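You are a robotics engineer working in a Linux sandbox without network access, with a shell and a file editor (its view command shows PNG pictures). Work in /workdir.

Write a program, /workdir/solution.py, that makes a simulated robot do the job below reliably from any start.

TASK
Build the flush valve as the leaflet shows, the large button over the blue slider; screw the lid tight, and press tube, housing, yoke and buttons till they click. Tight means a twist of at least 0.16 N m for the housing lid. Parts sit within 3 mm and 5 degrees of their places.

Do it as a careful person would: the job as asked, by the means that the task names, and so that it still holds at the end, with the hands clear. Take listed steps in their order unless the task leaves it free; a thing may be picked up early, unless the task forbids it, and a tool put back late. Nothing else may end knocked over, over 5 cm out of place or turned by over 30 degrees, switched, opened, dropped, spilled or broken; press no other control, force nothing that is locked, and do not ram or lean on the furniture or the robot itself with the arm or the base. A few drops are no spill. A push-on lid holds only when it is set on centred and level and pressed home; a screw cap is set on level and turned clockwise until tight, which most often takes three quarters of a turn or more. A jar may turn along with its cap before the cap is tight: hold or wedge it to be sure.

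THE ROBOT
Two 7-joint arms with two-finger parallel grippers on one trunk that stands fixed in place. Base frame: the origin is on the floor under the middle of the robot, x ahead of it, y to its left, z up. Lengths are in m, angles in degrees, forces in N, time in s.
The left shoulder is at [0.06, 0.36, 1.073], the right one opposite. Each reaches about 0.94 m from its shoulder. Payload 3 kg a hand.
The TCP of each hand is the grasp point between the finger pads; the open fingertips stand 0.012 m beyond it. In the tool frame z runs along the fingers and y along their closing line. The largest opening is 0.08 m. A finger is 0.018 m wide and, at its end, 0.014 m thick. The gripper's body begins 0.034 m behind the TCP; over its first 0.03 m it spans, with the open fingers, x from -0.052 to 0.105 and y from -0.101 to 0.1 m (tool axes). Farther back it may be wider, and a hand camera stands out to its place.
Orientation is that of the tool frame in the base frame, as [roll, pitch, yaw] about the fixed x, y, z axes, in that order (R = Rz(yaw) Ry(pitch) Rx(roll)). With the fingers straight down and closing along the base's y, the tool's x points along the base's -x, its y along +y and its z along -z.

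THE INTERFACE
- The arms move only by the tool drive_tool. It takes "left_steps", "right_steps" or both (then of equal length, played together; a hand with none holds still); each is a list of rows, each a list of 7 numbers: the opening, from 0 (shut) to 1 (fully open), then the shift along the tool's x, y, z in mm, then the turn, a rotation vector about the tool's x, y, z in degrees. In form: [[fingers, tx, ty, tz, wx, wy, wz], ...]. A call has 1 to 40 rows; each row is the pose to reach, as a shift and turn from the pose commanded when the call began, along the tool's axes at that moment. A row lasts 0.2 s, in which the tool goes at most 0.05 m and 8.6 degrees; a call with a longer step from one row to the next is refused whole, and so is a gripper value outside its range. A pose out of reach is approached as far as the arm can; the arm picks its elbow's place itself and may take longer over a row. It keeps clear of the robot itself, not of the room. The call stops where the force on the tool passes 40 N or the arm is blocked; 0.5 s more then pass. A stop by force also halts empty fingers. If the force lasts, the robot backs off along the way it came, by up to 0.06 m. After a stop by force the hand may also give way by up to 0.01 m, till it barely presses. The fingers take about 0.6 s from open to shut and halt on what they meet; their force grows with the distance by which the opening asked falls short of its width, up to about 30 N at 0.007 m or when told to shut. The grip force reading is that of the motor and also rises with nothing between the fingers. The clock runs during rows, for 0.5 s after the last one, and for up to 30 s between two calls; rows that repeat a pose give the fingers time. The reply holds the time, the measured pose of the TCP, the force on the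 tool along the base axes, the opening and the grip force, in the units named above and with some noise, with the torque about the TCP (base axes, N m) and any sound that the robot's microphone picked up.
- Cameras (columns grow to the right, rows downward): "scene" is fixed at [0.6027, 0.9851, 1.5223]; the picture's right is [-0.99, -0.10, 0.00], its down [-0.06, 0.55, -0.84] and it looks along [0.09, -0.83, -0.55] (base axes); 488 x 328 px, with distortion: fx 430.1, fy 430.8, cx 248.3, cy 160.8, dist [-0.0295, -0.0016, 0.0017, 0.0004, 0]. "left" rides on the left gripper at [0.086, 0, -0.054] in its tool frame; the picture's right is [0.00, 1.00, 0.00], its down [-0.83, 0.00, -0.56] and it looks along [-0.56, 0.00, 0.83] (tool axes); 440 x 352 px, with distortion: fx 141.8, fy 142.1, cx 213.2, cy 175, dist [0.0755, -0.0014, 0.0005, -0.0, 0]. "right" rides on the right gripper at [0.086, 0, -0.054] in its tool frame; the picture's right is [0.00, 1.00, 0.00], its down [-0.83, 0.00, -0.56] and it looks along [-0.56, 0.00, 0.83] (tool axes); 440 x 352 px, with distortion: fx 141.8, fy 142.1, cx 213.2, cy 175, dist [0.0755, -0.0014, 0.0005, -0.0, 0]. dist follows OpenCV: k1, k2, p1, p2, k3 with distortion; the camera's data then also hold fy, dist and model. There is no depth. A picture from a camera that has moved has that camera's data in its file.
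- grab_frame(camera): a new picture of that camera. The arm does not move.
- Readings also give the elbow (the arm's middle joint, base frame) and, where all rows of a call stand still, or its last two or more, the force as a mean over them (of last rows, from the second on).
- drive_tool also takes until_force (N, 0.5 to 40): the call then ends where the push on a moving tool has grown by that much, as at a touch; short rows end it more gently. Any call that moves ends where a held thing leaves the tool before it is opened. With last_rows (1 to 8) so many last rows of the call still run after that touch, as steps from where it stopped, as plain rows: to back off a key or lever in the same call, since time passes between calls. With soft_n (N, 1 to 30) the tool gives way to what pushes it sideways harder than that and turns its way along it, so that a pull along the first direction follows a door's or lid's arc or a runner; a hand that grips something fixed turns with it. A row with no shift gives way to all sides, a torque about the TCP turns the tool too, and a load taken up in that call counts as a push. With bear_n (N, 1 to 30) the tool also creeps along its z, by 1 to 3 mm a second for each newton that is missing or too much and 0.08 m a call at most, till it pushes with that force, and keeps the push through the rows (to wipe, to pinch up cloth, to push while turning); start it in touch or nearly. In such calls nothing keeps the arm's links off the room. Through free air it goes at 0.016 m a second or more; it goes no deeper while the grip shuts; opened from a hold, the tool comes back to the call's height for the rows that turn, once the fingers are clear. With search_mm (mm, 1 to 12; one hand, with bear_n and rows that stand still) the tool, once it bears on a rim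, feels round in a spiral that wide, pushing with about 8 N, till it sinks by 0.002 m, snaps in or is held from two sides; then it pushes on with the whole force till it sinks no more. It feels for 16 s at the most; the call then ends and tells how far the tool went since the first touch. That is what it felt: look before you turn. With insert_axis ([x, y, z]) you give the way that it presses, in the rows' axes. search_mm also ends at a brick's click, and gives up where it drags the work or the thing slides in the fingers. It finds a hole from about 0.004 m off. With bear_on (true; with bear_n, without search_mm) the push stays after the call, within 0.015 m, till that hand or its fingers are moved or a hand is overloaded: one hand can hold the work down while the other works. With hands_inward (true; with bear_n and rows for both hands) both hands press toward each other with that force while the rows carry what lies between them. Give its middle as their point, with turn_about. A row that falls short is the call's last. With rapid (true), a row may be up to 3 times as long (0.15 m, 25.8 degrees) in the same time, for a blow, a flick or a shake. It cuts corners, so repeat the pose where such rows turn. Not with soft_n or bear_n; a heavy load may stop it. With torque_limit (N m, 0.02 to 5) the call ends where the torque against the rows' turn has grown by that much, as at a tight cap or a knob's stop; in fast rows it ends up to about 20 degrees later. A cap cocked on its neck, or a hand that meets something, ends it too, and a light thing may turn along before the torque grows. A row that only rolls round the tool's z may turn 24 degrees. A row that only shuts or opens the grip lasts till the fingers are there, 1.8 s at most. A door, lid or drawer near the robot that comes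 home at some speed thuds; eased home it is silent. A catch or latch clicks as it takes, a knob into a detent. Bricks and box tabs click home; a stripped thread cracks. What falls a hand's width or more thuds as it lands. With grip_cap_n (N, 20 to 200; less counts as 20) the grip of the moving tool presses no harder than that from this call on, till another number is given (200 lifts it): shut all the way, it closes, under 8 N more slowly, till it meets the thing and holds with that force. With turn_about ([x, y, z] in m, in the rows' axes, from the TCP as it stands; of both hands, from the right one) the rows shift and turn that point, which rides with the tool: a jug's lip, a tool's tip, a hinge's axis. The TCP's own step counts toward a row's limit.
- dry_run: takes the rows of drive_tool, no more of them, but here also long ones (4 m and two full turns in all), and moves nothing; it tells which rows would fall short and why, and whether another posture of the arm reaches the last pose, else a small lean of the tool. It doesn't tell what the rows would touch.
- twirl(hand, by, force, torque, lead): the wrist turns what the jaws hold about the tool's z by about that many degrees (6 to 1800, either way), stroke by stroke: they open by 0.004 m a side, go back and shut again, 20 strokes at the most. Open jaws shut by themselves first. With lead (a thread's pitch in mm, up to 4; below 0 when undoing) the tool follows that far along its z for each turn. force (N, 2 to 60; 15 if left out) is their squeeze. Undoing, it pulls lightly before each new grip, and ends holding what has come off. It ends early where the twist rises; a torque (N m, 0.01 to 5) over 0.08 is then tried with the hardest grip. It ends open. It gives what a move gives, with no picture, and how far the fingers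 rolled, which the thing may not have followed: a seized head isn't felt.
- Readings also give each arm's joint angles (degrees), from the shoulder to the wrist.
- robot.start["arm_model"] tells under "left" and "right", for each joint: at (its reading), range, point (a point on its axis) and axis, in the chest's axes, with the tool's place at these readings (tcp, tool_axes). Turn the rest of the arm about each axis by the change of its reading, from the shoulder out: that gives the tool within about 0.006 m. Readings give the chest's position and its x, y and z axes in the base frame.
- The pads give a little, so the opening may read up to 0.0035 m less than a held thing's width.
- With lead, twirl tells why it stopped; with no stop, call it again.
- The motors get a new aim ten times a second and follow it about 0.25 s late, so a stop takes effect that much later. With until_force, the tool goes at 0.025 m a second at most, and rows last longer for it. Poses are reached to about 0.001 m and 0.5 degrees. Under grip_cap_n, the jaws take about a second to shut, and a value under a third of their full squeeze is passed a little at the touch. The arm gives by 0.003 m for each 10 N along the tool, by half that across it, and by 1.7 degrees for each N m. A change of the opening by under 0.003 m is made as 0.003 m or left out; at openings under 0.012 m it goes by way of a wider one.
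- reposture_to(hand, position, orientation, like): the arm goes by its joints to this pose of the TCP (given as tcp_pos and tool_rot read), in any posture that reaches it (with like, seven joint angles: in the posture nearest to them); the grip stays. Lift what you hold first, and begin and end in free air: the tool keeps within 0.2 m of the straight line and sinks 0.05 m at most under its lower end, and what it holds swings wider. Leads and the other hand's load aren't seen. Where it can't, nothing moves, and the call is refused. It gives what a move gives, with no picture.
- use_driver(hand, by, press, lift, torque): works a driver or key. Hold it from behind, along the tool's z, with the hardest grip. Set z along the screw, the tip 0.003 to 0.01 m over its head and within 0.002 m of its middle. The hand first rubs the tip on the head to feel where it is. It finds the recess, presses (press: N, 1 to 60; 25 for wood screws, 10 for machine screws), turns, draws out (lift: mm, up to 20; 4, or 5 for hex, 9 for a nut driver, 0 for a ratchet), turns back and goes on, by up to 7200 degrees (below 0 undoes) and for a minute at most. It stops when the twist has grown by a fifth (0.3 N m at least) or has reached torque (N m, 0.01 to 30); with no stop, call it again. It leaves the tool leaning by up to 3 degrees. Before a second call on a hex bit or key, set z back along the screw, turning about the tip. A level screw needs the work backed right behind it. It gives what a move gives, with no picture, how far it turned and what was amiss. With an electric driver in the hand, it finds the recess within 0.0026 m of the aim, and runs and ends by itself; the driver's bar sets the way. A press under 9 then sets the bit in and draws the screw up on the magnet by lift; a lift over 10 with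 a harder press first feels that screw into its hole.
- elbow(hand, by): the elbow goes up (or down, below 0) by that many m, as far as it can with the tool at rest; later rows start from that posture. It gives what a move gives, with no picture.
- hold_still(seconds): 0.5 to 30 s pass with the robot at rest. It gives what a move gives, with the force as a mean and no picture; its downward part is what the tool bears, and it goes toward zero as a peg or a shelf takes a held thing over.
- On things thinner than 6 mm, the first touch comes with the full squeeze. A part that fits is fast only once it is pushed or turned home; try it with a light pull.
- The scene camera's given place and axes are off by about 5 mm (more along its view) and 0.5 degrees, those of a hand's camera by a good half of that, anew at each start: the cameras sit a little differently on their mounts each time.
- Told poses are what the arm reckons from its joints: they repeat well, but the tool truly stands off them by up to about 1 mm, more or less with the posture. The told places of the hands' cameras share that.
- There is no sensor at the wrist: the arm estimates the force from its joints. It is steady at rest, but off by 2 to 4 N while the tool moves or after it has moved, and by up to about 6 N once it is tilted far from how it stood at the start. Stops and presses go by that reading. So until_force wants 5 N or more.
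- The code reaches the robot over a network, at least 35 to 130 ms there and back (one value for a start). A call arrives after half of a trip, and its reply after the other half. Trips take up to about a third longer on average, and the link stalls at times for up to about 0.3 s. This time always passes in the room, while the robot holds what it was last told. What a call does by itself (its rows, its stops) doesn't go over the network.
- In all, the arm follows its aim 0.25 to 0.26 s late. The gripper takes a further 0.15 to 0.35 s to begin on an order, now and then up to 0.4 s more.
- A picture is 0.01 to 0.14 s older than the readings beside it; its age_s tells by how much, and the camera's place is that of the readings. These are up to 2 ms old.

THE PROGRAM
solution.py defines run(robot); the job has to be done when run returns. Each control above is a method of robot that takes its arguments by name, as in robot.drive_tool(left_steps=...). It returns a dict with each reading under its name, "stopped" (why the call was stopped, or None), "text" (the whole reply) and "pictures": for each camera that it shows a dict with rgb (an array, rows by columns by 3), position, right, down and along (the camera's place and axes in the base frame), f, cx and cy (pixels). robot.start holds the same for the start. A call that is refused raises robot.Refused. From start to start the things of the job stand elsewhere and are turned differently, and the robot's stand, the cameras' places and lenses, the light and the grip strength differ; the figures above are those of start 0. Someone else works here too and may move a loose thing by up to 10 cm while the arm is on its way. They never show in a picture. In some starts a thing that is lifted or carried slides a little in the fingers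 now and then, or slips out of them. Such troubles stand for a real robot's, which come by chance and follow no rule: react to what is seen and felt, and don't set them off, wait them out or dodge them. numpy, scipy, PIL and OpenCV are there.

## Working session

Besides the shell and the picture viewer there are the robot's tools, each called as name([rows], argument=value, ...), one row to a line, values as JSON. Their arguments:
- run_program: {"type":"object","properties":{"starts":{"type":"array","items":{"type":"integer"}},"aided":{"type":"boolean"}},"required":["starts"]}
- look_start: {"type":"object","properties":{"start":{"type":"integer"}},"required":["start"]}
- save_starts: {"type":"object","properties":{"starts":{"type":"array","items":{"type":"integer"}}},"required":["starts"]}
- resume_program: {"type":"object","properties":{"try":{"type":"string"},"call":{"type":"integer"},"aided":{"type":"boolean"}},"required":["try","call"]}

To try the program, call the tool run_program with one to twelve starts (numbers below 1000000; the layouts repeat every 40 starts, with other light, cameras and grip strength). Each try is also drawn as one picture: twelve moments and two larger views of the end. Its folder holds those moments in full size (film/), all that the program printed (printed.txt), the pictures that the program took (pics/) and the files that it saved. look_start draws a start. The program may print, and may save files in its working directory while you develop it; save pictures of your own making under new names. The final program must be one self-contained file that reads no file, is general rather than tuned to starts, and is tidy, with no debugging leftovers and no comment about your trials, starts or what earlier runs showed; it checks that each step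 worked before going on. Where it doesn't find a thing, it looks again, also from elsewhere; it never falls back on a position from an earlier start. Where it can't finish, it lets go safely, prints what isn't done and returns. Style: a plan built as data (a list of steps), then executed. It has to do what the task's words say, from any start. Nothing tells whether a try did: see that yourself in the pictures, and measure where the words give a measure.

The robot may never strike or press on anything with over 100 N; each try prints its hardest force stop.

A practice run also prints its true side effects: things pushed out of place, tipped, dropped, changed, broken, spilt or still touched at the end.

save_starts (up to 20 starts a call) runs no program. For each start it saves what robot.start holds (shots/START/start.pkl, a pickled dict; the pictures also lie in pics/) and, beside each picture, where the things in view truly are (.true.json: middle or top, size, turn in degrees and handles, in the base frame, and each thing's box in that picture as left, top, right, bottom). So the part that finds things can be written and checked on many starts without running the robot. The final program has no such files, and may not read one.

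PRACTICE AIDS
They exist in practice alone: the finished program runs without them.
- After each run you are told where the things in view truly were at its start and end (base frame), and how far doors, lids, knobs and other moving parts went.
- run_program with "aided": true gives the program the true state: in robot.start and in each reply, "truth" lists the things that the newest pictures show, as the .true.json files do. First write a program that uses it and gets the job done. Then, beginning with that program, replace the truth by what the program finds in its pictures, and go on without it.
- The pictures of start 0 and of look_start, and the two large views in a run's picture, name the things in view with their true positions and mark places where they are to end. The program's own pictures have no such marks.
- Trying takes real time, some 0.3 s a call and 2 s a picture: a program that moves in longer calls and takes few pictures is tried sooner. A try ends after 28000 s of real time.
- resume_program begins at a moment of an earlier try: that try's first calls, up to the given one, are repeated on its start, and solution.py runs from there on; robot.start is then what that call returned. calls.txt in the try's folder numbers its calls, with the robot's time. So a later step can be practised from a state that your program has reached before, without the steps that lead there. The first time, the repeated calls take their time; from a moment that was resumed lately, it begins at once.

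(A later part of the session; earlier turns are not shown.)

```bash
cd /workdir; cat src/a_head.py src/b_shapes.py src/g_plan.py
```

```text
"""Build the flush valve on its seat, in the order of the leaflet.

The hand cameras find each part by its colour and measure it by its edges, against a model of its shape.
FITTINGS says where each part goes and PLAN lists the steps, both at the end of this file. Each step checks its
result; after a mishap it finds the parts again, stands up what has fallen over and begins anew.
"""
import copy
import itertools
from dataclasses import dataclass, field
from functools import cached_property

import cv2
import numpy as np
from scipy import ndimage
from scipy.linalg import block_diag
from scipy.spatial.transform import Rotation

MM = 1e-3
TABLE, FRONT = 0.74, 0.52     # the table's height, and the x of its front edge
X, Y, Z = np.eye(3)


# ---------------------------------------------------------------- poses (4 x 4)

def frame(place=(0, 0, 0), axes=np.eye(3)):
    pose = np.eye(4)
    pose[:3, :3], pose[:3, 3] = axes, place
    return pose


def shift(x=0.0, y=0.0, z=0.0):
    return frame((x, y, z))


def spin(axis, degrees=1.0):
    return frame(axes=cv2.Rodrigues(np.radians(np.multiply(axis, degrees), dtype=float))[0])


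def inverse(pose):
    return frame(-pose[:3, :3].T @ pose[:3, 3], pose[:3, :3].T)


def apply(pose, points):
    return points @ pose[:3, :3].T + pose[:3, 3]


def turn_of(pose):
    return Rotation.from_matrix(pose[:3, :3]).as_rotvec(degrees=True)


def bearing(vector):
    return np.degrees(np.arctan2(vector[1], vector[0]))


def yaw_of(pose):
    return bearing(pose[:, 0])


def wrap(degrees, period=360):
    return (degrees + period / 2) % period - period / 2


def unit(vectors):
    return vectors / np.maximum(np.linalg.norm(vectors, axis=-1, keepdims=True), 1e-12)


def standing(x, y, yaw=0.0, z=TABLE):
    return shift(x, y, z) @ spin(Z, yaw)


def pointing_down(heading, lean=0.0):
    """Tool axes with the camera looking toward heading; a positive lean points the fingers that way too."""
    return spin(Z, heading) @ spin(Y, 180 - lean)


def heading_of(pose):
    return wrap(bearing(pose[:, 1]) - 90)


def at_height(pose, z):
    return shift(z=z - pose[2, 3]) @ pose


def distance(one, two):
    return np.linalg.norm(one[:3, 3] - two[:3, 3])


def tilt_of(pose):
    return np.degrees(np.arccos(np.clip(pose[2, 2], -1, 1)))


# ---------------------------------------------------------------- shapes

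class Solid:
    """An upright prism, given in mm: round (a diameter) or square-cut (two sides), maybe with a hole."""

    def __init__(self, stuff, low, high, outer, hole=None, at=(0, 0)):
        self.stuff, self.z = stuff, np.array([low, high]) * MM
        self.outer = np.atleast_1d(outer) * MM / 2
        self.hole = None if hole is None else np.atleast_1d(hole) * MM / 2
        self.at = np.array([*at, 0]) * MM

    @staticmethod
    def _crossing(half, origin, rays):
        if len(half) == 1:
            slant = rays[:, 0] ** 2 + rays[:, 1] ** 2
            middle = -(origin[..., 0] * rays[:, 0] + origin[..., 1] * rays[:, 1]) / slant
            square = middle ** 2 - (origin[..., 0] ** 2 + origin[..., 1] ** 2 - half[0] ** 2) / slant
            root = np.sign(square) * np.sqrt(np.abs(square))
            return middle - root, middle + root
        one, two = (-half - origin[..., :2]) / rays[:, :2], (half - origin[..., :2]) / rays[:, :2]
        near, far = np.minimum(one, two), np.maximum(one, two)
        return np.maximum(near[:, 0], near[:, 1]), np.minimum(far[:, 0], far[:, 1])

    def hit(self, origin, rays):
        """How far each ray goes till it meets the solid, and on which face: 0 end, 1 outside, 2 inside."""
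        origin = origin - self.at
        one, two = ((z - origin[..., 2]) / rays[:, 2] for z in self.z)
        enter, leave = self._crossing(self.outer, origin, rays)
        end = np.minimum(one, two)
        far, leave = np.maximum(end, enter), np.minimum(np.maximum(one, two), leave)
        face = (enter > end).astype(int)
        if self.hole is not None:
            enter, wall = self._crossing(self.hole, origin, rays)
            within = (enter < far) & (far < wall)
            far, face = np.where(within, wall, far), np.where(within, 2, face)
        return np.where((far < leave) & (far > 0), far, np.inf), face

    def outline(self, eye, step):
        """Points on the solid's edges and on its contours as seen from eye, with their directions."""
        lines, points, along = [], [], []
        for half in (self.outer, self.hole):
            if half is None:
                continue
            if len(half) == 1:
                angle = np.linspace(0, 2 * np.pi, max(8, int(2 * np.pi * half[0] / step)), endpoint=False)
                ring = np.stack([np.cos(angle), np.sin(angle), 0 * angle], 1)
                points += [ring * half[0] + Z * z for z in self.z]
                along += [np.cross(Z, ring)] * 2
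                away = eye[:2] - self.at[:2]
                corners = []
                if half is self.outer and np.hypot(*away) > half[0]:
                    angle = np.arctan2(away[1], away[0]) + np.array([-1, 1]) * np.arccos(half[0] / np.hypot(*away))
                    corners = np.stack([np.cos(angle), np.sin(angle)], 1) * half[0]
            else:
                corners = np.array([(-1, -1), (1, -1), (1, 1), (-1, 1)]) * half
                lines += [((*corners[k - 1], z), (*corners[k], z)) for k in range(4) for z in self.z]
            lines += [((*corner, self.z[0]), (*corner, self.z[1])) for corner in corners]
        for start, end in np.array(lines):
            count = int(np.linalg.norm(end - start) / step)
            points.append(start + np.outer((np.arange(count) + 1) / (count + 1), end - start))
            along.append(np.tile(unit(end - start), (count, 1)))
        return np.concatenate(points) + self.at, np.concatenate(along)

    @cached_property
    def points(self):
        return self.outline(10 * X, 2 * MM)[0]


STUFFS = ("table", "wood", "white", "chrome", "dark", "red", "yellow", "teal", "blue", "green", "paper", "hand")
STUFF = {name: index for index, name in enumerate(STUFFS)}

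SHAPES = {
    "seat": [Solid("white", 0, 9, 89), Solid("white", 9, 25.5, 56, 36), Solid("white", 25.5, 32.7, 74.5, 36),
             Solid("white", 32.7, 36, 68.5, 60),
             *(Solid("white", 32.7, 42.5, (5, 11.5), at=(29.2 * side, 0)) for side in (-1, 1)),
             *(Solid("white", 32.7, 42.5, (11.5, 5), at=(0, 29.2 * side)) for side in (-1, 1))],
    "seal": [Solid("red", 0, 3.3, 48, 20), Solid("red", 3.3, 15, 30, 20)],
    "tube": [Solid("dark", 0, 12, 18.5), Solid("dark", 12, 17.5, 32), Solid("dark", 17.5, 96, 23.5, 18.6)],
    "float": [Solid("yellow", 0, 33, 43.4, 25)],
    "housing": [Solid("white", 0, 77.5, 57.8, 53),
                *(Solid("white", 27, 43.7, (19, 21.8), (8.8, 8.8), at=(40.9 * side, 0)) for side in (-1, 1)),
                Solid("white", 77.5, 89.3, 50.7, 44.7)],
    "lid": [Solid("teal", 0, 12, 58.5, 52), Solid("teal", 12, 14.8, 58.5, 25.8)],
    "post": [Solid("dark", 0, 79.8, (7.7, 7.7))],
    "blue slider": [Solid("blue", 0, 23.6, (19.5, 25.8), (9, 9))],
    "green slider": [Solid("green", 0, 23.6, (19.5, 25.8), (9, 9))],
    "yoke": [*(Solid("white", 0, 8, (20, 21.8), (8.4, 8.4), at=(39.9 * side, 0)) for side in (-1, 1)),
             Solid("white", 8, 14, (99.8, 21.8)), Solid("chrome", 14, 17, (63.2, 36)),
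             Solid("chrome", 17, 24.8, (38.6, 36), (33, 30.2), at=(-12.3, 0)),
             Solid("chrome", 17, 24.8, (27.6, 36), (22.2, 30.2), at=(17.8, 0))],
    "large button": [Solid("chrome", 0, 17.7, (31.2, 28.2)),
                     *(Solid("blue", 17.7, 17.9, 8, at=(6 * side, 0)) for side in (-1, 1))],
    "small button": [Solid("chrome", 0, 17.7, (20, 28.2)), Solid("green", 17.7, 17.9, 8)],
    "stand": [Solid("wood", 0, 27.6, (170, 60.5))],
    "leaflet foot": [Solid("paper", 0, 1, (420, 60), at=(0, 30))],
    "leaflet": [Solid("paper", 0, min(1.45 * (back + 10), 270), (424, 10), at=(0, back + 5)) for back in range(0, 200, 10)],
}


def kind_of(name):
    return name.split(" #")[0]


@dataclass(eq=False)
class Body:
    """Parts that move as one, each with its place in the body."""
    parts: dict
    pose: np.ndarray

    def place(self, name):
        return self.pose @ self.parts[name]

    def scene(self):
        return [(SHAPES[kind_of(name)], self.place(name)) for name in self.parts]

    def points(self):
        return np.concatenate([apply(pose, solid.points) for solids, pose in self.scene() for solid in solids])


def single(name, pose):
    return Body({name: np.eye(4)}, pose)


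def top_of(*bodies):
    return max(body.points()[:, 2].max() for body in bodies)


def foot_of(body):
    return body.points()[:, 2].min()


def middle_of(body):
    points = Body(body.parts, np.eye(4)).points()
    return apply(body.pose, (points.min(0) + points.max(0)) / 2)


def cast(scene, origin, rays):
    """Trace rays through a scene of (solids, pose) pairs and onto the table: distance, stuff, face, item."""
    with np.errstate(divide="ignore"):
        far = np.where(rays[:, 2] < 0, (TABLE - origin[..., 2]) / rays[:, 2], np.inf)
    stuff, face, item = np.zeros(len(rays), int), np.zeros(len(rays), int), np.full(len(rays), -1)
    for index, (solids, pose) in enumerate(scene):
        start, ways = apply(inverse(pose), origin), rays @ pose[:3, :3]
        ways = np.where(np.abs(ways) < 1e-6, 1e-6, ways)
        for solid in solids:
            met, side = solid.hit(start, ways)
            nearer = met < far
            far[nearer], face[nearer] = met[nearer], side[nearer]
            stuff[nearer], item[nearer] = STUFF[solid.stuff], index
    return far, stuff, face, item


# ---------------------------------------------------------------- what is where, and how to move it

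@dataclass(frozen=True)
class Handling:
    """How a part is taken. Heights are in mm, turns in degrees."""
    height: float           # of the TCP over the part's foot
    every: int = 90         # the jaws fit after each such turn about the part's axis
    alike: int = 180        # the part is the same after such a turn
    lies: tuple = ()        # how else it can lie on the table: tipped that far, after such a turn about its axis
    rights: float = 0       # set down with this tilt, it settles upright
    soft: bool = False      # it is squeezed only a little


@dataclass(frozen=True)
class Fitting:
    """Where a part goes. Lengths are in mm."""
    part: str
    on: str                 # the part that it is placed by
    place: tuple            # x and z of its foot from the foot of that one
    mouth: float            # this far over its place it enters
    press: float = 0        # the force (N) that makes it click
    tips: float = 0         # the opening at which the fingertips fit on its top
    drop: float = 0         # this far over its place it is let go, to slide home on its guide

    @property
    def pose(self):
        return shift(self.place[0] * MM, 0, self.place[1] * MM)


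@dataclass
class Move:
    """A way for a hand to bring a part to a target; hold is the part's pose in the tool frame."""
    cost: float
    hand: Hand
    hold: np.ndarray
    target: np.ndarray


ROUND = 15
SIDE, END, BACK = (90, 0), (90, 90), (180, 0)
HANDLING = {
    "seal": Handling(18.5, ROUND, ROUND, (BACK, (127, 0)), rights=60, soft=True),
    "tube": Handling(79, ROUND, ROUND, ((93, 0), BACK)),
    "float": Handling(30, ROUND, ROUND, (SIDE,), rights=20),
    "housing": Handling(72, ROUND, 180, (SIDE, (90, -20), (90, 20), (52, 90), (119, 90), BACK)),
    "lid": Handling(15, ROUND, ROUND, (SIDE, BACK), rights=60),
    "post": Handling(70, 90, 90, (SIDE,)),
    "blue slider": Handling(24, 90, 180, (SIDE, END), rights=20),
    "green slider": Handling(24, 90, 180, (SIDE, END), rights=20),
    "yoke": Handling(17, 90, 360, ((63, 0), (63, 180), BACK), rights=60),
    "large button": Handling(22.5, 90, 180, (SIDE, END, BACK), rights=25),
    "small button": Handling(22.5, 90, 180, (SIDE, END, BACK), rights=25),
}
LEANS = (0, -8, 8, -16, 16, -24, 24, -30, 30, -45, 45)
TIGHTNESS_COSTS = (0, 0.5, 2, 8, np.inf)
DETOUR = 3
PLAY = 7 * MM
# Points in the plane midway between the fingers: those that the fingers sweep, and among them those on the pads.
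WINDOW = np.stack(np.meshgrid(np.arange(-12, 13, 3), [0], np.arange(-30, 16, 3)), -1).reshape(-1, 3) * MM
PADS = (np.abs(WINDOW[:, 0]) < 7 * MM) & (np.abs(WINDOW[:, 2]) < 10 * MM)


def handling_of(name):
    return HANDLING[kind_of(name)]


def is_round(name):
    return kind_of(name) in HANDLING and handling_of(name).alike == ROUND


def is_upright(pose):
    return tilt_of(pose) < 20


def grounded(name, pose, x=0.0, y=0.0):
    """The pose of a part that is turned like pose and touches the table, with its middle over x, y."""
    part = single(name, pose)
    middle = middle_of(part)
    return shift(x - middle[0], y - middle[1], TABLE - foot_of(part)) @ pose


def resting_poses(name):
    return [grounded(name, spin(X, tip) @ spin(Z, turn)) for tip, turn in ((0, 0), *handling_of(name).lies)]


def widths_in(name, hold):
    """How wide a part in the hand is at each point of WINDOW."""
    scene = single(name, hold).scene()
    gaps = [cast(scene, WINDOW - 0.1 * way, np.tile(way, (len(WINDOW), 1)))[0] for way in (-Y, Y)]
    return np.maximum(2 * (0.1 - np.minimum(*gaps)), 0)


def width_in(name, hold):
    return widths_in(name, hold)[PADS].max()


def looseness(name, hold):
    """The less of a part lies on the pads the higher; infinite where the part meets the hand elsewhere first."""
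    widths = widths_in(name, hold)
    width = widths[PADS].max()
    if not width or widths.max() > width + MM or foot_of(single(name, hold)) < -30 * MM:
        return np.inf
    return 25 / np.sum(widths[PADS] > width - 1.5 * MM)


def holds(name, pose):
    """The ways to take a part with level jaws, as (cost, hold), the cheapest first."""
    handling, part, found = handling_of(name), single(name, pose), []
    middle = middle_of(part)
    middle[2] = max(middle[2], top_of(part) - 22 * MM)
    offsets = [0] if is_upright(pose) or handling.every == ROUND and pose[2, 2] < -0.9 else range(-42, 43, 6)
    for turn, offset, lean in itertools.product(range(0, 360, handling.every), offsets, LEANS):
        jaws = pose @ spin(Z, turn)
        if abs(jaws[2, 1]) < 0.13:
            place = apply(pose, Z * handling.height * MM) if is_upright(pose) else middle
            tool = frame(place + offset * MM * np.cross(jaws[:3, 1], Z)) @ pointing_down(heading_of(jaws), lean)
            hold = inverse(shift(z=max(0, TABLE + 2 * MM - apply(tool, FINGER)[:, 2].min())) @ tool) @ pose
            cost = (abs(lean) / 16) ** 1.5 + (0 if is_upright(pose) else abs(offset) / 30 + looseness(name, hold))
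            clear = apply(pose @ inverse(hold), GRIPPER)[:, 2].min() > TABLE + 2 * MM
            if cost < np.inf and clear and 0 < width_in(name, hold) < Hand.WIDEST - PLAY:
                found.append((cost, hold))
    return sorted(found, key=lambda each: each[0])


def cheapest(moves):
    return min((move for move in moves if move and move.cost < np.inf), key=lambda move: move.cost, default=None)


class Planner:
    """Weighs the ways in which a hand can move a part through a room. Targets are (extra cost, pose) pairs."""

    def __init__(self, hand, name, room):
        self.hand, self.name, self.room, self.known = hand, name, room, {}

    def crowding(self, tool, opening):
        key = tuple(np.round(np.append(tool, opening), 3))
            able = self.hand.reaches(tool)
            self.known[key] = TIGHTNESS_COSTS[self.room.tightness(self.hand.bulk(tool, opening))] if able else np.inf

    def taking(self, pose, hold):
        return self.crowding(pose @ inverse(hold), width_in(self.name, hold) + 2 * PLAY)

    def placing(self, tool, hold, targets, cost=0.0):
        """The cheapest move with the part in hand."""
        opening, moves = width_in(self.name, hold) + PLAY, []
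        for extra, target in targets:
            goal = target @ inverse(hold)
            turn = abs(self.hand.swing(goal) - self.hand.swing(tool))
            moves.append(Move(cost + extra + self.crowding(goal, opening) / 8 + turn / 360, self.hand, hold, target))
        return cheapest(moves)

    def moving(self, pose, targets):
        """The cheapest move of the part from pose."""
        best = None
        for cost, hold in holds(self.name, pose):
            limit = best.cost if best else np.inf
            if cost < limit and cost + self.taking(pose, hold) < limit:
                best = cheapest([best, self.placing(pose @ inverse(hold), hold, targets, cost + self.taking(pose, hold))])
        return best

    def tippings(self, pose):
        """Ways to tip a fallen part upright, or first onto its side, as (cost, hold, pose before, pose after).

        The poses lie over the origin, for a hand with heading 0."""
        name, rights, ahead = self.name, handling_of(self.name).rights, shift(0.6, self.hand.shoulder[1]) @ spin(Z, 90)
        for cost, hold in holds(name, pose):
            before = grounded(name, spin(Z, -heading_of(pose @ inverse(hold))) @ pose)
            for tilt in {0, -rights / 2, rights / 2, -rights, rights, -90, 90}:
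                lean = wrap(180 + np.degrees(np.arctan2(hold[0, 2], hold[2, 2])) - tilt)
                if -91 < lean < 50 and abs(tilt) < tilt_of(pose) - 30:
                    after = grounded(name, pointing_down(0, lean) @ hold)
                    lowest = self.hand.bulk(ahead @ after @ inverse(hold), 0)[:, 2].min()
                    after = shift(z=max(TABLE + 3 * MM - lowest, 0)) @ after
                    rest = grounded(name, after if abs(tilt) == 90 else np.eye(4))
                    fall = (middle_of(single(name, after)) - middle_of(single(name, rest)))[2] / MM
                    extra = (abs(lean) / 32) ** 1.5 + fall / (0.5 + 0.1 * rights) + 20 * (abs(tilt) == 90)
                    yield cost + extra, hold, before, after

    def tipping(self, pose, spots):
        """The cheapest move that tips a fallen part at one of the spots, and where the part has to lie for it."""
        best, start = None, None
        distinct = {round(way[0], 2): way for way in self.tippings(pose)}
        for cost, hold, before, after in (distinct[key] for key in sorted(distinct)[:12]):
            opening = width_in(self.name, hold) + 2 * PLAY
            for extra, spot in spots:
                if best and cost + extra > best.cost:
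                    break
                place = standing(*spot[:2], bearing(spot - self.hand.shoulder) + 90, 0)
                total = cost + extra + sum(self.crowding(place @ each @ inverse(hold), opening) for each in (before, after))
                if total < (best.cost if best else np.inf):
                    best, start = Move(total, self.hand, hold, place @ after), place @ before
        return best, start


class Bench:
    """The bodies on the table."""

    def __init__(self):
        self.bodies = []

    def body_of(self, name):
        return next(body for body in self.bodies if name in body.parts)

    @property
    def valve(self):
        return self.body_of("seat")

    def pose_of(self, name):
        return self.body_of(name).place(name)

    def without(self, *names):
        return [Body({name: place for name, place in body.parts.items() if name not in names}, body.pose)
                for body in self.bodies]

    def detach(self, name):
        body = self.body_of(name)
        part = single(name, body.pose @ body.parts.pop(name))
        self.bodies = [each for each in self.bodies if each.parts]
        return part

    def attach(self, name, pose):
        self.detach(name)
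        self.valve.parts[name] = inverse(self.valve.pose) @ pose

    def measure(self, views, gauges, **options):
        names = [name for gauge in gauges for name in gauge.body.parts]
        fit(views, gauges, [item for body in self.without("leaflet", *names) for item in body.scene()], **options)

    def best_fit(self, views, gauges, **options):
        """Measure one body from several guesses; the gauge that ends best."""
        for gauge in gauges:
            self.measure(views, [gauge], **options)
        return max(gauges, key=lambda gauge: gauge.score - gauge.handicap, default=None)

    def targets(self, step):
        """Where a part may be let go on the valve."""
        alike, place = handling_of(step.part).alike, self.pose_of(step.on) @ step.pose @ shift(z=step.drop * MM)
        return [(float(turn == alike == 180), place @ spin(Z, turn)) for turn in range(0, 360, alike)]

    def place_for(self, step):
        """Of the places that a part may have on the valve, the one that is turned most like the part."""
        alike, place = handling_of(step.part).alike, self.pose_of(step.on) @ step.pose
        return place @ spin(Z, alike * round(yaw_of(inverse(place) @ self.pose_of(step.part)) / alike))

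    def in_place(self, step):
        off = inverse(self.place_for(step)) @ self.pose_of(step.part)
        return np.linalg.norm(off[:3, 3]) < 2.7 * MM and tilt_of(off) < 4 and (is_round(step.part) or abs(yaw_of(off)) < 8)

    def spots(self, part, hands, also=()):
        """Places on the table with room all round for a part and in reach of the hands, as (cost, place), the best first."""
        room, middle = Room([*self.without(*part.parts), *also]), middle_of(part)
        radius = np.linalg.norm((part.points() - middle)[:, :2], axis=1).max()
        grid = np.stack(np.meshgrid(np.arange(FRONT + 0.01 + radius, 1, 0.015), np.arange(-0.5, 0.5, 0.015), [TABLE]), -1)
        grid = grid.reshape(-1, 3)
        low, tall = room.clearance(grid, TABLE), room.clearance(grid, TABLE + 0.05)
        cost = (np.maximum(radius + 0.04 - low, 0) / 0.01 + np.maximum(0.12 - tall, 0) / 0.03
                + np.linalg.norm((grid - middle)[:, :2], axis=1) / 0.3 + 100 * (low < radius + 0.01))
        if not is_upright(part.pose):
            cost += np.maximum(FRONT + 0.1 - grid[:, 0], 0) / 0.015
        for hand in hands:
            cost += 100 * (np.linalg.norm((grid - hand.shoulder)[:, :2], axis=1) > 0.78)
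        return [(cost[index], grid[index]) for index in np.argsort(cost)[:max(np.sum(cost < 100), 1)]]

    def way_out(self, hand, berth):
        """The shortest free shift that brings the valve well within reach of a hand and that far from all else."""
        room, start = Room(self.without(*self.valve.parts)), self.valve.pose[:3, 3]
        ways = np.stack(np.meshgrid(*[np.arange(-15, 16) * 0.01] * 2, [0]), -1).reshape(-1, 3)
        gaps = room.clearance(np.linspace(start, start + ways, 20).reshape(-1, 3), TABLE).reshape(20, -1)
        free = (gaps.min(0) >= min(gaps[0, 0], 0.052)) & (start[0] + ways[:, 0] > FRONT + 0.08)
        beyond = np.maximum(np.linalg.norm((start + ways - hand.shoulder)[:, :2], axis=1) - 0.745, 0)
        cost = np.linalg.norm(ways, axis=1) + 3 * np.maximum(berth - gaps[-1], 0) + 5 * beyond
        return ways[np.argmin(cost + ~free)]

    def free_targets(self, part, hands, also=()):
        """Targets for a part, lying as it does, on the best free spot."""
        (name,), (cost, spot) = part.parts, self.spots(part, hands, also)[0]
        rest = grounded(name, np.eye(4) if is_upright(part.pose) else part.pose)
        return [(DETOUR + cost, standing(*spot[:2], yaw, 0) @ rest) for yaw in range(0, 360, ROUND)]

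    def planner(self, hand, name):
        return Planner(hand, name, Room(self.without(name)))

    def move(self, hand, name, targets):
        return self.planner(hand, name).moving(self.pose_of(name), targets)
```

```bash
cd /workdir; cat src/c_view.py src/d_find.py src/e_fit.py src/f_arm.py
```

```text
# ---------------------------------------------------------------- pictures

# Colours are taken relative to the table's, which takes out the light and the camera's colour cast.
COLOURS = {"table": (0.85, 0.85, 0.85), "wood": (0.9, 0.81, 0.71), "white": (1.25, 1.43, 1.74),
           "chrome": (0.9, 1.05, 1.3), "dark": (0.45, 0.5, 0.6), "red": (1.1, 0.5, 0.5),
           "yellow": (1.62, 1.55, 0.76), "teal": (0.44, 1.03, 1.27), "blue": (0.51, 0.88, 1.72),
           "green": (0.62, 1.22, 0.83), "paper": (1.4, 1.55, 1.75), "hand": (0.4, 0.4, 0.5)}
TINTS = {"table": (0, 0.02), "wood": (0.12, -0.2), "white": (-0.12, 0.25), "red": (0.7, -0.35),
         "yellow": (0.07, -0.65), "teal": (-0.6, 0.55), "blue": (-0.3, 0.85), "green": (-0.55, -0.05)}
FACE_SHADES = np.array([1, 0.65, 0.4])
CHROMA = 2.0


def opponent(rgb):
    red, green, blue = np.moveaxis(np.asarray(rgb), -1, 0)
    return np.stack([(red + green + blue) / 3, CHROMA * (red - green), CHROMA * (blue - (red + green) / 2)], -1)


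def fingers(width):
    """The fingers and the palm in the tool frame, a little enlarged: what hides things from the hand's camera."""
    half = width / MM / 2
    return [Solid("hand", -130, -31, (52, 212)),
            *(Solid("hand", low, high, (wide, thick), at=(0, side * (half + inner + thick / 2)))
              for side in (-1, 1)
              for low, high, wide, inner, thick in ((-11, 14, 22, -1, 17), (-22, -6, 24, 1, 22), (-40, -16, 28, 3, 28)))]


class Camera:
    """What holds for all pictures of one hand's camera: its pose on the tool and the colour of the table in it."""

    def __init__(self, picture, tool):
        left, _, right = np.linalg.svd(np.array([picture["right"], picture["down"], picture["along"]]).T)
        self.mount, self.certainty, self.tables = inverse(tool) @ frame(picture["position"], left @ right), np.eye(6), []

    @property
    def table(self):
        return np.median(self.tables, 0)


class View:
    """One picture of a hand's camera; load is the scene of what the hand holds."""

    def __init__(self, picture, camera, tool, width, load=()):
        self.camera, self.tool, self.hand, self.load = camera, tool, (fingers(width), tool), load
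        self.rgb = cv2.GaussianBlur(np.asarray(picture["rgb"], np.float32), (0, 0), 0.6)
        self.focus = np.array([picture["f"], picture.get("fy", picture["f"])])
        self.middle = np.array([picture["cx"], picture["cy"]])
        self.dist = np.array(picture.get("dist", np.zeros(5)), float)
        self.size = np.array(self.rgb.shape[1::-1])

    @property
    def pose(self):
        return self.tool @ self.camera.mount

    @property
    def eye(self):
        return self.pose[:3, 3]

    def _distort(self, x, y):
        k1, k2, p1, p2, k3 = self.dist
        r2 = np.minimum(x * x + y * y, 9)
        gain = 1 + r2 * (k1 + r2 * (k2 + r2 * k3))
        return np.stack([x * gain + 2 * p1 * x * y + p2 * (r2 + 2 * x * x),
                         y * gain + 2 * p2 * x * y + p1 * (r2 + 2 * y * y)], -1)

    def project(self, points):
        seen = apply(inverse(self.pose), points)
        depth = np.maximum(seen[..., 2], 1e-3)
        return self._distort(seen[..., 0] / depth, seen[..., 1] / depth) * self.focus + self.middle

    def rays(self, pixels):
        flat = cv2.undistortPoints(((pixels - self.middle) / self.focus).reshape(-1, 1, 2), np.eye(3), self.dist)[:, 0]
        return unit(np.column_stack([flat, np.ones(len(flat))])) @ self.pose[:3, :3].T

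    def inside(self, pixels, margin=2):
        return np.all((pixels > margin) & (pixels < self.size - 1 - margin), axis=-1)

    @staticmethod
    def sample(image, pixels, how=cv2.INTER_LINEAR):
        """Values of an image at a grid (rows by columns by 2) of pixels."""
        return cv2.remap(image, pixels.astype(np.float32), None, how)

    def table_colour(self):
        """The commonest colour of the work area in this picture."""
        points = np.stack(np.meshgrid(np.arange(0.54, 0.85, 0.006), np.arange(-0.5, 0.35, 0.006), [TABLE]), -1)
        points = points.reshape(-1, 3)
        pixels = self.project(points)
        free = self.inside(pixels) & (cast([self.hand], self.eye, unit(points - self.eye))[3] < 0)
        colours = self.sample(self.rgb, pixels[free][None])[0] + 1
        level = colours.mean(1, keepdims=True)
        tints = colours / level
        tint = np.median(tints, 0)
        for reach in (0.1, 0.05, 0.03):
            tint = np.mean(tints[np.argsort(np.linalg.norm(tints - tint, axis=1))[:int(len(tints) * (0.4 + 4 * reach))]], 0)
        return tint * np.median(level)

    @cached_property
    def colours(self):
        return opponent((self.rgb + 1) / self.camera.table).astype(np.float32)

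    @cached_property
    def shares(self):
        """For each stuff a map of the pixels that look like it; the map of "hand" marks those that the hand leaves free."""
        level, tint = self.colours[..., 0], self.colours[..., 1:] / self.colours[..., :1] / CHROMA
        nearest = np.argmin([((tint - np.float32(each)) ** 2).sum(-1) for each in TINTS.values()], 0)
        looks = {name: nearest == index for index, name in enumerate(TINTS)}
        looks["chrome"] = looks["white"]
        looks["dark"] = looks["white"] & (level < 1.25) | (looks["table"] | looks["wood"]) & (level < 0.45)
        looks["paper"] = ~(looks["table"] & (tint[..., 1] < 0.08) | looks["wood"])
        pixels = np.stack(np.meshgrid(*map(np.arange, self.size)), -1)[::2, ::2]
        free = cast([self.hand, *self.load], self.eye, self.rays(pixels.reshape(-1, 2)))[3] < 0
        looks["hand"] = cv2.resize(free.reshape(pixels.shape[:2]).astype(np.uint8), tuple(self.size)) > 0
        return np.stack([looks[name] & looks["hand"] for name in STUFFS], -1) * np.uint8(255)


# ---------------------------------------------------------------- finding things

class Survey:
    """Several pictures merged into maps of the table, one for each height and stuff."""
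    CELL = 2 * MM

    def __init__(self, views, low=(0.46, -0.66), high=(1.12, 0.5)):
        self.views, self.layers = views, {}
        self.grid = np.stack(np.meshgrid(*(np.arange(a, b, self.CELL) for a, b in zip(low, high)), [0]), -1)[:, :, 0]

    def layer(self, stuff, level):
        """The share of the pictures that show this stuff at each place, level cells above the table."""
        if level not in self.layers:
            size, total = self.grid.shape[1::-1], 0
            points = cv2.resize(self.grid, (size[0] // 4, size[1] // 4)) + Z * (TABLE + level * self.CELL)
            for view in self.views:
                weight = np.maximum(unit(view.eye - points)[..., 2:], 0) ** 4
                pixels, weight = (cv2.resize(np.float32(each), size) for each in (view.project(points), weight))
                total = total + weight[..., None] * view.sample(view.shares, pixels)
            self.layers[level] = np.uint8(255 * (total / (total[..., [STUFF["hand"]]] + 2.5)) ** 2)
        return self.layers[level][..., stuff] / np.float32(255)

    def match(self, body):
        """How well each place looks like the top of a body (given at the origin), with nothing of its kind around it."""
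        reach = int(np.abs(body.points()[:, :2]).max() / self.CELL) + 6
        across = np.arange(-reach, reach + 1) * self.CELL
        origins = np.stack(np.meshgrid(across, across, [TABLE + 1]), -1).reshape(-1, 3)
        far, stuff, _, item = (values.reshape(len(across), -1) for values in
                               cast(body.scene(), origins, np.tile(-Z, (len(origins), 1))))
        level, solid = 2 * np.round((1 - far) / self.CELL / 2).astype(int), item >= 0
        main = np.bincount(stuff[solid]).argmax()
        gap, nearest = ndimage.distance_transform_edt(~ndimage.binary_fill_holes(solid), return_indices=True)

        def share(kind, mask, levels=level):
            return sum(cv2.filter2D(self.layer(kind, height), -1, np.float32(mask & (levels == height)))
                       for height in np.unique(levels[mask])) / mask.sum()

        score = share(main, solid & (stuff == main))
        for kind in set(stuff[solid]) - {main}:
            score *= 0.7 + 0.3 * share(kind, solid & (stuff == kind))
        return score - share(main, (gap > 1) & (gap < 5), level[tuple(nearest)])

    def find(self, parts, poses, room):
        """The (score, body) pairs for parts that lie like one of poses, at places that the room leaves free; the best first."""
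        scores = np.array([self.match(Body(parts, pose)) for pose in poses])
        best = np.where((room.height(self.grid) <= TABLE) & (self.grid[..., 0] > FRONT + 0.01), scores.max(0), -1)
        while best.max() > 0.1:
            cell = np.unravel_index(best.argmax(), best.shape)
            yield best[cell], Body(parts, frame(self.grid[cell]) @ poses[scores[(..., *cell)].argmax()])
            best[np.linalg.norm(self.grid - self.grid[cell], axis=-1) < 0.02] = -1


# ---------------------------------------------------------------- measuring by edges

MOUNT = (0.003, 0.003, 0.005, 0.008, 0.008, 0.008)


@dataclass
class Gauge:
    """A body to be measured. slack: how far it may shift (mm) along and turn (degrees) about the axes of pivot.

    Among several guesses, an unlikely one has to score higher by its handicap."""
    body: Body
    slack: tuple = (10, 10, 0, 0, 0, 10)
    pivot: np.ndarray = None
    handicap: float = 0.0
    support: dict = field(default_factory=dict)
    score: float = 0.0

    def __post_init__(self):
        self.slack = np.multiply(self.slack, [MM] * 3 + [np.radians(1)] * 3)
        self.pivot = frame(self.body.pose[:3, 3]) if self.pivot is None else self.pivot


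def visible_edges(view, solids, pose, scene):
    """Edge points of a part that the view shows, their normals in the picture and the colour step to expect."""
    away = np.linalg.norm(apply(pose, Z * solids[-1].z[1]) - view.eye)
    step = np.clip(2.5 * away / view.focus[0], 1.5 * MM, 4 * MM)
    outlines = [solid.outline(apply(inverse(pose), view.eye), step) for solid in solids]
    points = apply(pose, np.concatenate([each[0] for each in outlines]))
    along = np.concatenate([each[1] for each in outlines]) @ pose[:3, :3].T
    pixels = view.project(points)
    keep = view.inside(pixels, 4)
    offset = points[keep] - view.eye
    keep[keep] = cast(scene, view.eye, unit(offset))[0] > np.linalg.norm(offset, axis=1) - 0.3 * MM
    if not keep.any():
        return None
    points, pixels = points[keep], pixels[keep]
    tangent = view.project(points + along[keep] * step) - pixels
    normal = unit(tangent)[:, ::-1] * (1, -1)
    _, stuff, face, _ = (values.reshape(2, -1) for values in
                         cast(scene, view.eye, view.rays(pixels + normal * [[[0.7]], [[-0.7]]])))
    # The shading of a part that lies on its side is not known, so there the tint has to tell.
    tipped = abs(pose[2, 2]) < 0.7
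    colour = opponent([COLOURS[name] for name in STUFFS])[stuff] * ((0.15, 1, 1) if tipped else FACE_SHADES[face][..., None])
    # Chrome may glare, which leaves a button's dots darker than its top but hardly more coloured.
    chrome, dotted = stuff == STUFF["chrome"], np.isin(stuff, (STUFF["blue"], STUFF["green"])).any(0)
    colour[..., 0] += chrome & dotted & (face == 0)
    change, mirror = colour[0] - colour[1], (chrome & ((face > 0) | tipped)).any(0) & ~dotted
    vague = (stuff[0] == stuff[1]) & ((face[0] == 2) == (face[1] == 2)) | mirror
    change[vague | (np.linalg.norm(change, axis=1) < 0.15)] = 0
    weight = np.minimum(np.linalg.norm(tangent, axis=1) / 2, 1) * np.where(vague, 0.5, 1) * np.where(mirror, 0.5, 1)
    keep = (stuff != STUFF["hand"]).all(0)
    return tuple(each[keep] for each in (points, normal, unit(change), weight)) if keep.any() else None


def seek_edges(view, points, normal, change, reach):
    """How far off, in pixels along the normals, the picture shows these edges, and how clearly (0 to 1)."""
    steps = np.arange(-reach - 1, reach + 1.01, 0.25)
    line = view.project(points)[:, None] + normal[:, None] * steps[:, None]
    side = (normal[:, ::-1] * (1, -1))[:, None]
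    profile = sum(view.sample(view.colours, line + k * side, cv2.INTER_CUBIC) for k in (-0.8, 0, 0.8)) / 3
    slope, steps = profile[:, 4:] - profile[:, :-4], steps[2:-2]
    strength = np.where(change.any(1)[:, None], np.einsum("nsc,nc->ns", slope, change), np.linalg.norm(slope, axis=2))
    before, here, after = strength[:, :-2], strength[:, 1:-1], strength[:, 2:]
    peaks = np.where((here >= before) & (here > after), np.maximum(here, 0), 0)
    pick = np.arange(len(points)), (np.sqrt(peaks) * np.exp(-(steps[1:-1] / reach) ** 2)).argmax(1)
    bend = np.minimum(before[pick] - 2 * here[pick] + after[pick], -1e-9)
    offset = steps[1:-1][pick[1]] + 0.25 * np.clip((before[pick] - after[pick]) / bend / 2, -1, 1)
    return offset, np.clip((peaks[pick] - 0.02) / 0.1, 0, 1)


def near_sight(view, pose, scene):
    """The items of a scene that may stand before or right behind a part at pose."""
    way = unit(pose[:3, 3] - view.eye)
    return [item for item in scene if np.linalg.norm(np.cross(item[1][:3, 3] - view.eye, way)) < 0.13]


def edge_equations(views, gauges, others, cameras, reach):
    """Rows of: how an edge point moves with each unknown, how far off it is, and its weight. Sets the supports."""
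    scene = [item for gauge in gauges for item in gauge.body.scene()] + list(others)
    rows = [np.zeros((0, 6 * (len(gauges) + len(cameras)) + 2))]
    for index, gauge in enumerate(gauges):
        counts = np.zeros((len(gauge.body.parts), 2)) + (0, 3)
        for count, (solids, pose) in zip(counts, gauge.body.scene()):
            for view in views:
                edges = visible_edges(view, solids, pose, [*near_sight(view, pose, scene), *view.load, view.hand])
                if edges is None:
                    continue
                points, normal, change, weight = edges
                offset, clear = seek_edges(view, points, normal, change, reach)
                count += weight @ ((np.abs(offset) < 0.9) & (clear > 0.2)), weight.sum()
                flow = (view.project(points + np.eye(3)[:, None] * 1e-5) - view.project(points)) * 1e5
                pull = np.einsum("knc,nc->nk", flow, normal)
                slopes = np.zeros((len(points), len(gauges) + len(cameras), 2, 3))
                slopes[:, index] = np.stack([pull, np.cross(points - gauge.pivot[:3, 3], pull)], 1) @ gauge.pivot[:3, :3]
                if cameras:
                    slopes[:, len(gauges) + cameras.index(view.camera)] = \
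                        -np.stack([pull, np.cross(points - view.eye, pull)], 1) @ view.pose[:3, :3]
                rows.append(np.column_stack([slopes.reshape(len(points), -1), offset, weight * clear]))
        gauge.support = dict(zip(gauge.body.parts, counts[:, 0] / counts[:, 1]))
        gauge.score = counts[:, 0].sum() / counts[:, 1].sum()
    return np.concatenate(rows)


def fit(views, gauges, others=(), calibrate=False, reaches=(5, 4, 3, 2, 2, 1.5, 1.5)):
    """Move the bodies, and if asked the cameras on their mounts, till the edges lie where the views show them.

    Each gauge is left with the share of the visible edges that were found: support by parts, score in all."""
    cameras = list(dict.fromkeys(view.camera for view in views)) if calibrate else []
    slack = np.ravel([gauge.slack for gauge in gauges] + [MOUNT] * len(cameras))
    prior = block_diag(np.eye(6 * len(gauges)), *(camera.certainty for camera in cameras))
    moved = np.zeros(len(slack))
    for reach in reaches:
        rows = edge_equations(views, gauges, others, cameras, reach)
        slopes, offset, weight, step = rows[:, :-2] * slack, rows[:, -2], rows[:, -1], np.zeros(len(slack))
        for scale in (reach / 2, reach / 3, reach / 4, reach / 4):
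            weighted = slopes.T * weight / (1 + ((offset - slopes @ step) / scale) ** 2)
            doubt = np.linalg.inv(weighted @ slopes + prior)
            step = doubt @ (weighted @ offset - prior @ moved)
        moved += step
        changes = [frame(slide) @ spin(np.degrees(twist)) for slide, twist in (step * slack).reshape(-1, 2, 3)]
        for gauge, change in zip(gauges, changes):
            gauge.body.pose = gauge.pivot @ change @ inverse(gauge.pivot) @ gauge.body.pose
            gauge.pivot = gauge.pivot @ frame(change[:3, 3])
        for camera, change in zip(cameras, changes[len(gauges):]):
            camera.mount = camera.mount @ change
    for index, camera in enumerate(cameras, len(gauges)):
        camera.certainty = 0.7 * np.linalg.inv(doubt[6 * index:6 * index + 6, 6 * index:6 * index + 6])


# ---------------------------------------------------------------- room to move

class Room:
    """Height maps of some bodies, grown by several margins."""
    CELL, CORNER, SIZE = 2 * MM, np.array([0.2, -0.8]), np.array([550, 750])
    MARGINS = np.array([0, 4, 8, 14]) * MM

    def __init__(self, bodies):
        heights = np.zeros(self.SIZE[::-1], np.float32)
        outlines = [apply(pose, solid.points) for body in bodies for solids, pose in body.scene() for solid in solids]
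        for points in sorted(outlines, key=lambda each: each[:, 2].max()):
            cv2.fillConvexPoly(heights, cv2.convexHull(self.cells(points)), float(points[:, 2].max()))
        sides = 2 * np.round(self.MARGINS / self.CELL).astype(int) + 1
        self.grown = [cv2.dilate(heights, cv2.getStructuringElement(cv2.MORPH_ELLIPSE, (side, side))) + margin
                      for side, margin in zip(sides, self.MARGINS)]

    def cells(self, points):
        return np.clip(np.round((points[..., :2] - self.CORNER) / self.CELL), 0, self.SIZE - 1).astype(np.int32)

    def height(self, points):
        cells = self.cells(points)
        return self.grown[0][cells[..., 1], cells[..., 0]]

    def clearance(self, points, z):
        """How far, on the level, the points are from anything that reaches above z."""
        columns, rows = self.cells(points).T
        return ndimage.distance_transform_edt(self.grown[0] <= z)[rows, columns] * self.CELL

    def tightness(self, points):
        """How many of the margins the points reach into: 0 in free air, 4 in touch with a body or the table."""
        if points[:, 2].min() < TABLE + MM:
            return len(self.MARGINS)
        columns, rows = self.cells(points).T
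        return sum(bool((heights[rows, columns] > points[:, 2]).any()) for heights in self.grown)


def block(xs, ys, zs):
    """Points on the faces of a box that is given in mm."""
    lines = [np.linspace(*ends, int((ends[1] - ends[0]) / step) + 2) for ends, step in zip((xs, ys, zs), (5, 5, 9))]
    grid = np.stack(np.meshgrid(*lines, indexing="ij"), -1)
    return np.concatenate([face.reshape(-1, 3) for face in (grid[[0, -1]], grid[:, [0, -1]], grid[:, :, -1])]) * MM


GRIPPER = np.concatenate([block((-26, 26), (-104, 104), (-60, -34)), block((-32, 32), (-104, 104), (-126, -60)),
                          block((-53, -27), (-17, 17), (-85, -45)), block((72, 111), (-16, 16), (-88, -49)),
                          block((30, 100), (-16, 16), (-110, -75)), block((-46, 46), (-46, 90), (-157, -110))])
FINGER = np.concatenate([block((-9, 9), (0, 15), (0, 12)), block((-10, 10), (0, 20), (-14, 0)),
                         block((-11, 11), (0, 27), (-34, -14))])
WRIST = np.concatenate([block((-30, 140), (-45, 45), (-160, -157)), Solid("hand", -265, -157, 104).points[::4],
                        Solid("hand", -265, -157, 140, at=(88, 0)).points[::4], block((48, 128), (50, 130), (-160, -157))])


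# ---------------------------------------------------------------- the arms

class Mishap(Exception):
    """Something went otherwise than planned."""


class Lost(Mishap):
    """A part is not where it was thought to be."""

    def __init__(self, part, why="is not where it was"):
        super().__init__(f"the {part} {why}")
        self.part = part


class Hand:
    """One arm with its gripper and camera. load is the body that it holds, with its pose in the tool frame."""
    WIDEST, SWING = 0.08, 148

    def __init__(self, robot, side):
        self.robot, self.side = robot, side
        self.sign = 1 if side == "left" else -1
        self.shoulder = np.add(robot.start["chest position"], robot.start["arm_model"][side]["point"][0])
        self.opening, self.load, self.clicks = self.WIDEST, None, 0
        self.read(robot.start)
        self.camera = Camera(robot.start["pictures"][side], self.pose)

    def read(self, reply):
        axes = Rotation.from_euler("xyz", reply[f"{self.side}_tool_rot"], degrees=True).as_matrix()
        self.pose, self.width = frame(reply[f"{self.side}_tcp_pos"], axes), reply[f"{self.side}_grip_width"]
        self.joints, self.stopped = reply[f"{self.side}_joint angles"], reply["stopped"]
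        self.force, self.leaning = reply[f"{self.side}_wrist_force"], "leant on" in reply["text"]
        self.clicks += sum(line.count("snap") for line in reply["text"].splitlines() if line.startswith("heard"))

    def order(self, control, **arguments):
        try:
            self.read(getattr(self.robot, control)(**arguments))
        except self.robot.Refused as refusal:
            raise Mishap(f"the {self.side} arm refused a move: {refusal}") from None
        if self.load and self.empty:
            raise Lost(*self.load.parts, "has slipped out of the fingers")

    @property
    def empty(self):
        return self.width < 3 * MM or "left the tool" in (self.stopped or "")

    def carried(self):
        return Body(self.load.parts, self.pose @ self.load.pose)

    def look(self):
        picture = self.robot.grab_frame(camera=self.side)["pictures"][self.side]
        return View(picture, self.camera, self.pose, self.width, self.carried().scene() if self.load else ())

    def outward(self, pose):
        """The level direction from the shoulder to the wrist."""
        return unit((apply(pose, -0.207 * Z) - self.shoulder) * (1, 1, 0))

    def wrist(self, pose):
        """The tool's frame, turned so that its x points to the side on which the forearm joins."""
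        return pose @ spin(Z, bearing((0.58 * Z - self.outward(pose)) @ pose[:3, :3]))

    def swing(self, pose):
        """How far the last joint is from the middle of its range, anticlockwise as seen from above."""
        return wrap(yaw_of(inverse(pose) @ self.wrist(pose)) + 45 * self.sign)

    def spare_reach(self, pose):
        return 0.712 - np.linalg.norm(apply(self.wrist(pose), np.array([0.088, 0, -0.207])) - self.shoulder)

    def reaches(self, pose):
        return self.spare_reach(pose) > 0 and abs(self.swing(pose)) <= self.SWING and self.outward(pose) @ pose[:3, 2] < 0.72

    def within_reach(self, pose):
        """The pose, drawn toward the shoulder as far as it takes."""
        while self.spare_reach(pose) < -2 * MM:
            pose = frame(-2 * MM * self.outward(pose)) @ pose
        return pose

    def bulk(self, pose, opening):
        """Points on the gripper and the wrist, were the tool at pose."""
        finger = FINGER + Y * opening / 2
        return np.vstack([apply(pose, np.vstack([GRIPPER, finger, finger * (1, -1, 1)])), apply(self.wrist(pose), WRIST)])

    def sag(self):
        """How far the load can slide down in the fingers without leaving them."""
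        return min(top_of(self.carried()) - self.pose[2, 3] + 0.012, 0.03) if self.load else 0.0

    def sweeps(self, pose):
        """Points on the hand as it is now and on its load, were the tool at pose."""
        load = apply(pose, self.load.points()[::2]) - Z * self.sag() if self.load else np.zeros((0, 3))
        return np.vstack([self.bulk(pose, max(self.width, self.opening)), load])

    def route(self, start, goal, pace=0.035):
        """Poses a row apart from start to goal, turning the way that the last joint allows."""
        headings = [bearing(self.outward(pose)) - 45 * self.sign + self.swing(pose) for pose in (start, goal)]
        tilts = [frame(axes=(spin(Z, -heading) @ pose)[:3, :3]) for heading, pose in zip(headings, (start, goal))]
        turn, tip = headings[1] - headings[0], turn_of(inverse(tilts[0]) @ tilts[1])
        count = int(max(distance(start, goal) / pace, (abs(turn) + np.linalg.norm(tip)) / 7.5)) + 1
        return [self.within_reach(frame(start[:3, 3] + share * (goal - start)[:3, 3]) @ spin(Z, headings[0] + share * turn)
                                  @ tilts[0] @ spin(tip, share)) for share in np.arange(1, count) / count] + [goal]

    def send(self, rows, **options):
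        rows = [[float(value) for value in (self.opening / self.WIDEST, *row)] for row in rows]
        self.order("drive_tool", **{f"{self.side}_steps": rows}, **options)

    def drive(self, poses, **options):
        """Go through poses, in as many calls as it takes, unless a call is stopped or the arm falls behind."""
        while poses and distance(self.pose, poses[0]) < 0.049 and np.linalg.norm(turn_of(inverse(self.pose) @ poses[0])) < 8.5:
            steps = [inverse(self.pose) @ pose for pose in poses[:40]]
            rows = [np.concatenate([step[:3, 3] / MM, turn_of(step)]) for step in steps]
            rows = list(itertools.takewhile(lambda row: np.linalg.norm(row[3:]) < 130, rows))
            self.send(rows, **options)
            poses = [] if self.stopped else poses[len(rows):]

    def go(self, *goals, pace=0.035):
        """Go straight from one goal to the next, and come to rest at the last."""
        def away():
            return max(distance(self.pose, goals[-1]) / MM, np.linalg.norm(turn_of(inverse(self.pose) @ goals[-1])))

        for _ in range(3):
            legs = zip((self.pose, *goals), goals)
            self.drive([pose for start, goal in legs for pose in (*self.route(start, goal, pace), goal)] + [goals[-1]])
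            if away() < 3 or self.stopped:
                break
            goals = goals[-2:] if away() > 10 else goals[-1:]
        if away() > 6:
            raise Mishap(f"the {self.side} arm did not arrive ({self.stopped})")

    def aim(self, goal):
        """Go to a goal close by, and again if the tool ends beside it."""
        self.go(goal, pace=0.01)
        for _ in range(3):
            if np.linalg.norm((self.pose - goal)[:2, 3]) > 0.35 * MM:
                self.go(shift(-1.5 * MM, 4 * MM, 5 * MM) @ goal, goal, pace=0.01)

    def rise(self, by, pace=0.02):
        self.go(shift(z=by) @ self.pose, pace=pace)

    def lower(self, z, force, pace=2 * MM):
        """Go slowly down to a height, or till something bears the tool with that force."""
        goal, clicks = at_height(self.pose, z), self.clicks
        while self.pose[2, 3] > z + MM and self.clicks == clicks:
            before = self.pose[2, 3]
            self.drive(self.route(self.pose, goal, pace), until_force=force)
            if self.leaning or self.pose[2, 3] > before - 1.5 * MM:
                break

    def search(self, force, width):
        """Feel round for a hole below the held part."""
        self.send([np.zeros(6)] * 6, bear_n=force, search_mm=width, insert_axis=(-self.pose[2, :3]).tolist())

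    def roll(self, by, pace=22, **options):
        """Turn about the tool's axis; seen from above, a positive turn is clockwise."""
        count = int(abs(by) / pace) + 1
        self.send([[0, 0, 0, 0, 0, by * min(row / count, 1)] for row in range(1, count + 3)], **options)

    def raise_elbow(self):
        """An elbow that has sunk to one side takes from the range of the last joint."""
        if abs(self.joints[6] + 45 - self.sign * self.swing(self.pose)) > 15:
            self.order("elbow", hand=self.side, by=0.15)

    def grip(self, opening):
        self.opening = min(opening, self.WIDEST)
        self.send([np.zeros(6)])
```

```bash
cd /workdir; ls runs/039_start140 runs/039_start140/pics | head -60; cat runs/039_start140/printed.txt; cat t19.py t20.py build.sh; python3 t20.py 039
```

```text
runs/039_start140:
calls.txt
film
film.png
pics
printed.txt
solution.py

runs/039_start140/pics:
000_left.json
000_left.png
000_right.json
000_right.png
000_scene.json
000_scene.png
004_left.json
004_left.png
007_left.json
007_left.png
009_left.json
009_left.png
011_left.json
011_left.png
016_right.json
016_right.png
018_right.json
018_right.png
020_right.json
020_right.png
023_right.json
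023_right.png
026_right.json
026_right.png
029_right.json
029_right.png
031_right.json
031_right.png
034_right.json
034_right.png
037_right.json
037_right.png
039_right.json
039_right.png
041_right.json
041_right.png
044_right.json
044_right.png
046_right.json
046_right.png
051_right.json
051_right.png
055_right.json
055_right.png
066_right.json
066_right.png
068_right.json
068_right.png
070_right.json
070_right.png
074_right.json
install large button: the large button is not where it was
from dev import *
import sys
rows=[]
for d in sorted(sum((glob.glob(f'runs/{p}_*') for p in sys.argv[1:]),[])):
    r=Run(os.path.basename(d)); last={}
    for c in r.calls:
        if c[0]=='grab_frame':
            seen={}
            for t in c[2].get('truth') or []: seen.setdefault(t['name'],[]).append(t)
            for k,v in seen.items():
                if len(v)>=len(last.get(k,[])): last[k]=v
    s=last['valve seat'][0]['yaw']; h=last['valve housing'][0]['yaw']
    e=lambda k,per,ref: [int(wrap(t['yaw']-ref,per)) for t in last[k]]
    tl=max(min(t['tilt'],180-t['tilt']) for k in last for t in last[k] if k!='leaflet' and 'stand' not in k and 'worn' not in k)
    print(d[5:],'housing',e('valve housing',90,s),'post',e('guide post',90,h),'slider',e('level slider',180,h),'yoke',e('button yoke',180,h),'btn',e('large push button',180,h),e('small push button',180,h),'tilt',tl)
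from dev import *
import sys
ims=[]
for d in sorted(glob.glob(f'runs/{sys.argv[1]}_*')):
    files=sorted((f for f in glob.glob(d+'/pics/*.png') if '/000_' not in f),key=lambda f:int(os.path.basename(f).split('_')[0]))
    f=files[-2]; pic=json.load(open(f[:-3]+'json')); pic['rgb']=np.array(Image.open(f).convert('RGB'))
    P=np.array(pic['position']); al=np.array(pic['along']); h=al.copy(); h[2]=0; h/=np.linalg.norm(h)
    c=P+h*0.086; c[2]=0.865
    im=np.array(virt(pic,c,0.075,320)).copy()
    im=np.clip(im*(130/im.mean()),0,255).astype(np.uint8)
    cv2.putText(im,d.split('start')[1],(5,20),0,0.7,(255,0,0),2); ims.append(im)
while len(ims)%4: ims.append(ims[0]*0)
Image.fromarray(np.vstack([np.hstack(ims[i:i+4]) for i in range(0,len(ims),4)])).save('tmp/ends.png')
#!/bin/bash
cd /workdir
if [ "$1" = final ]; then cat src/[a-z]_*.py > solution.py; else cat src/[a-z]_*.py $1 rec.py > solution.py; fi
python3 -m py_compile solution.py && python3 -m pyflakes solution.py 2>/dev/null | head; wc -l solution.py
```

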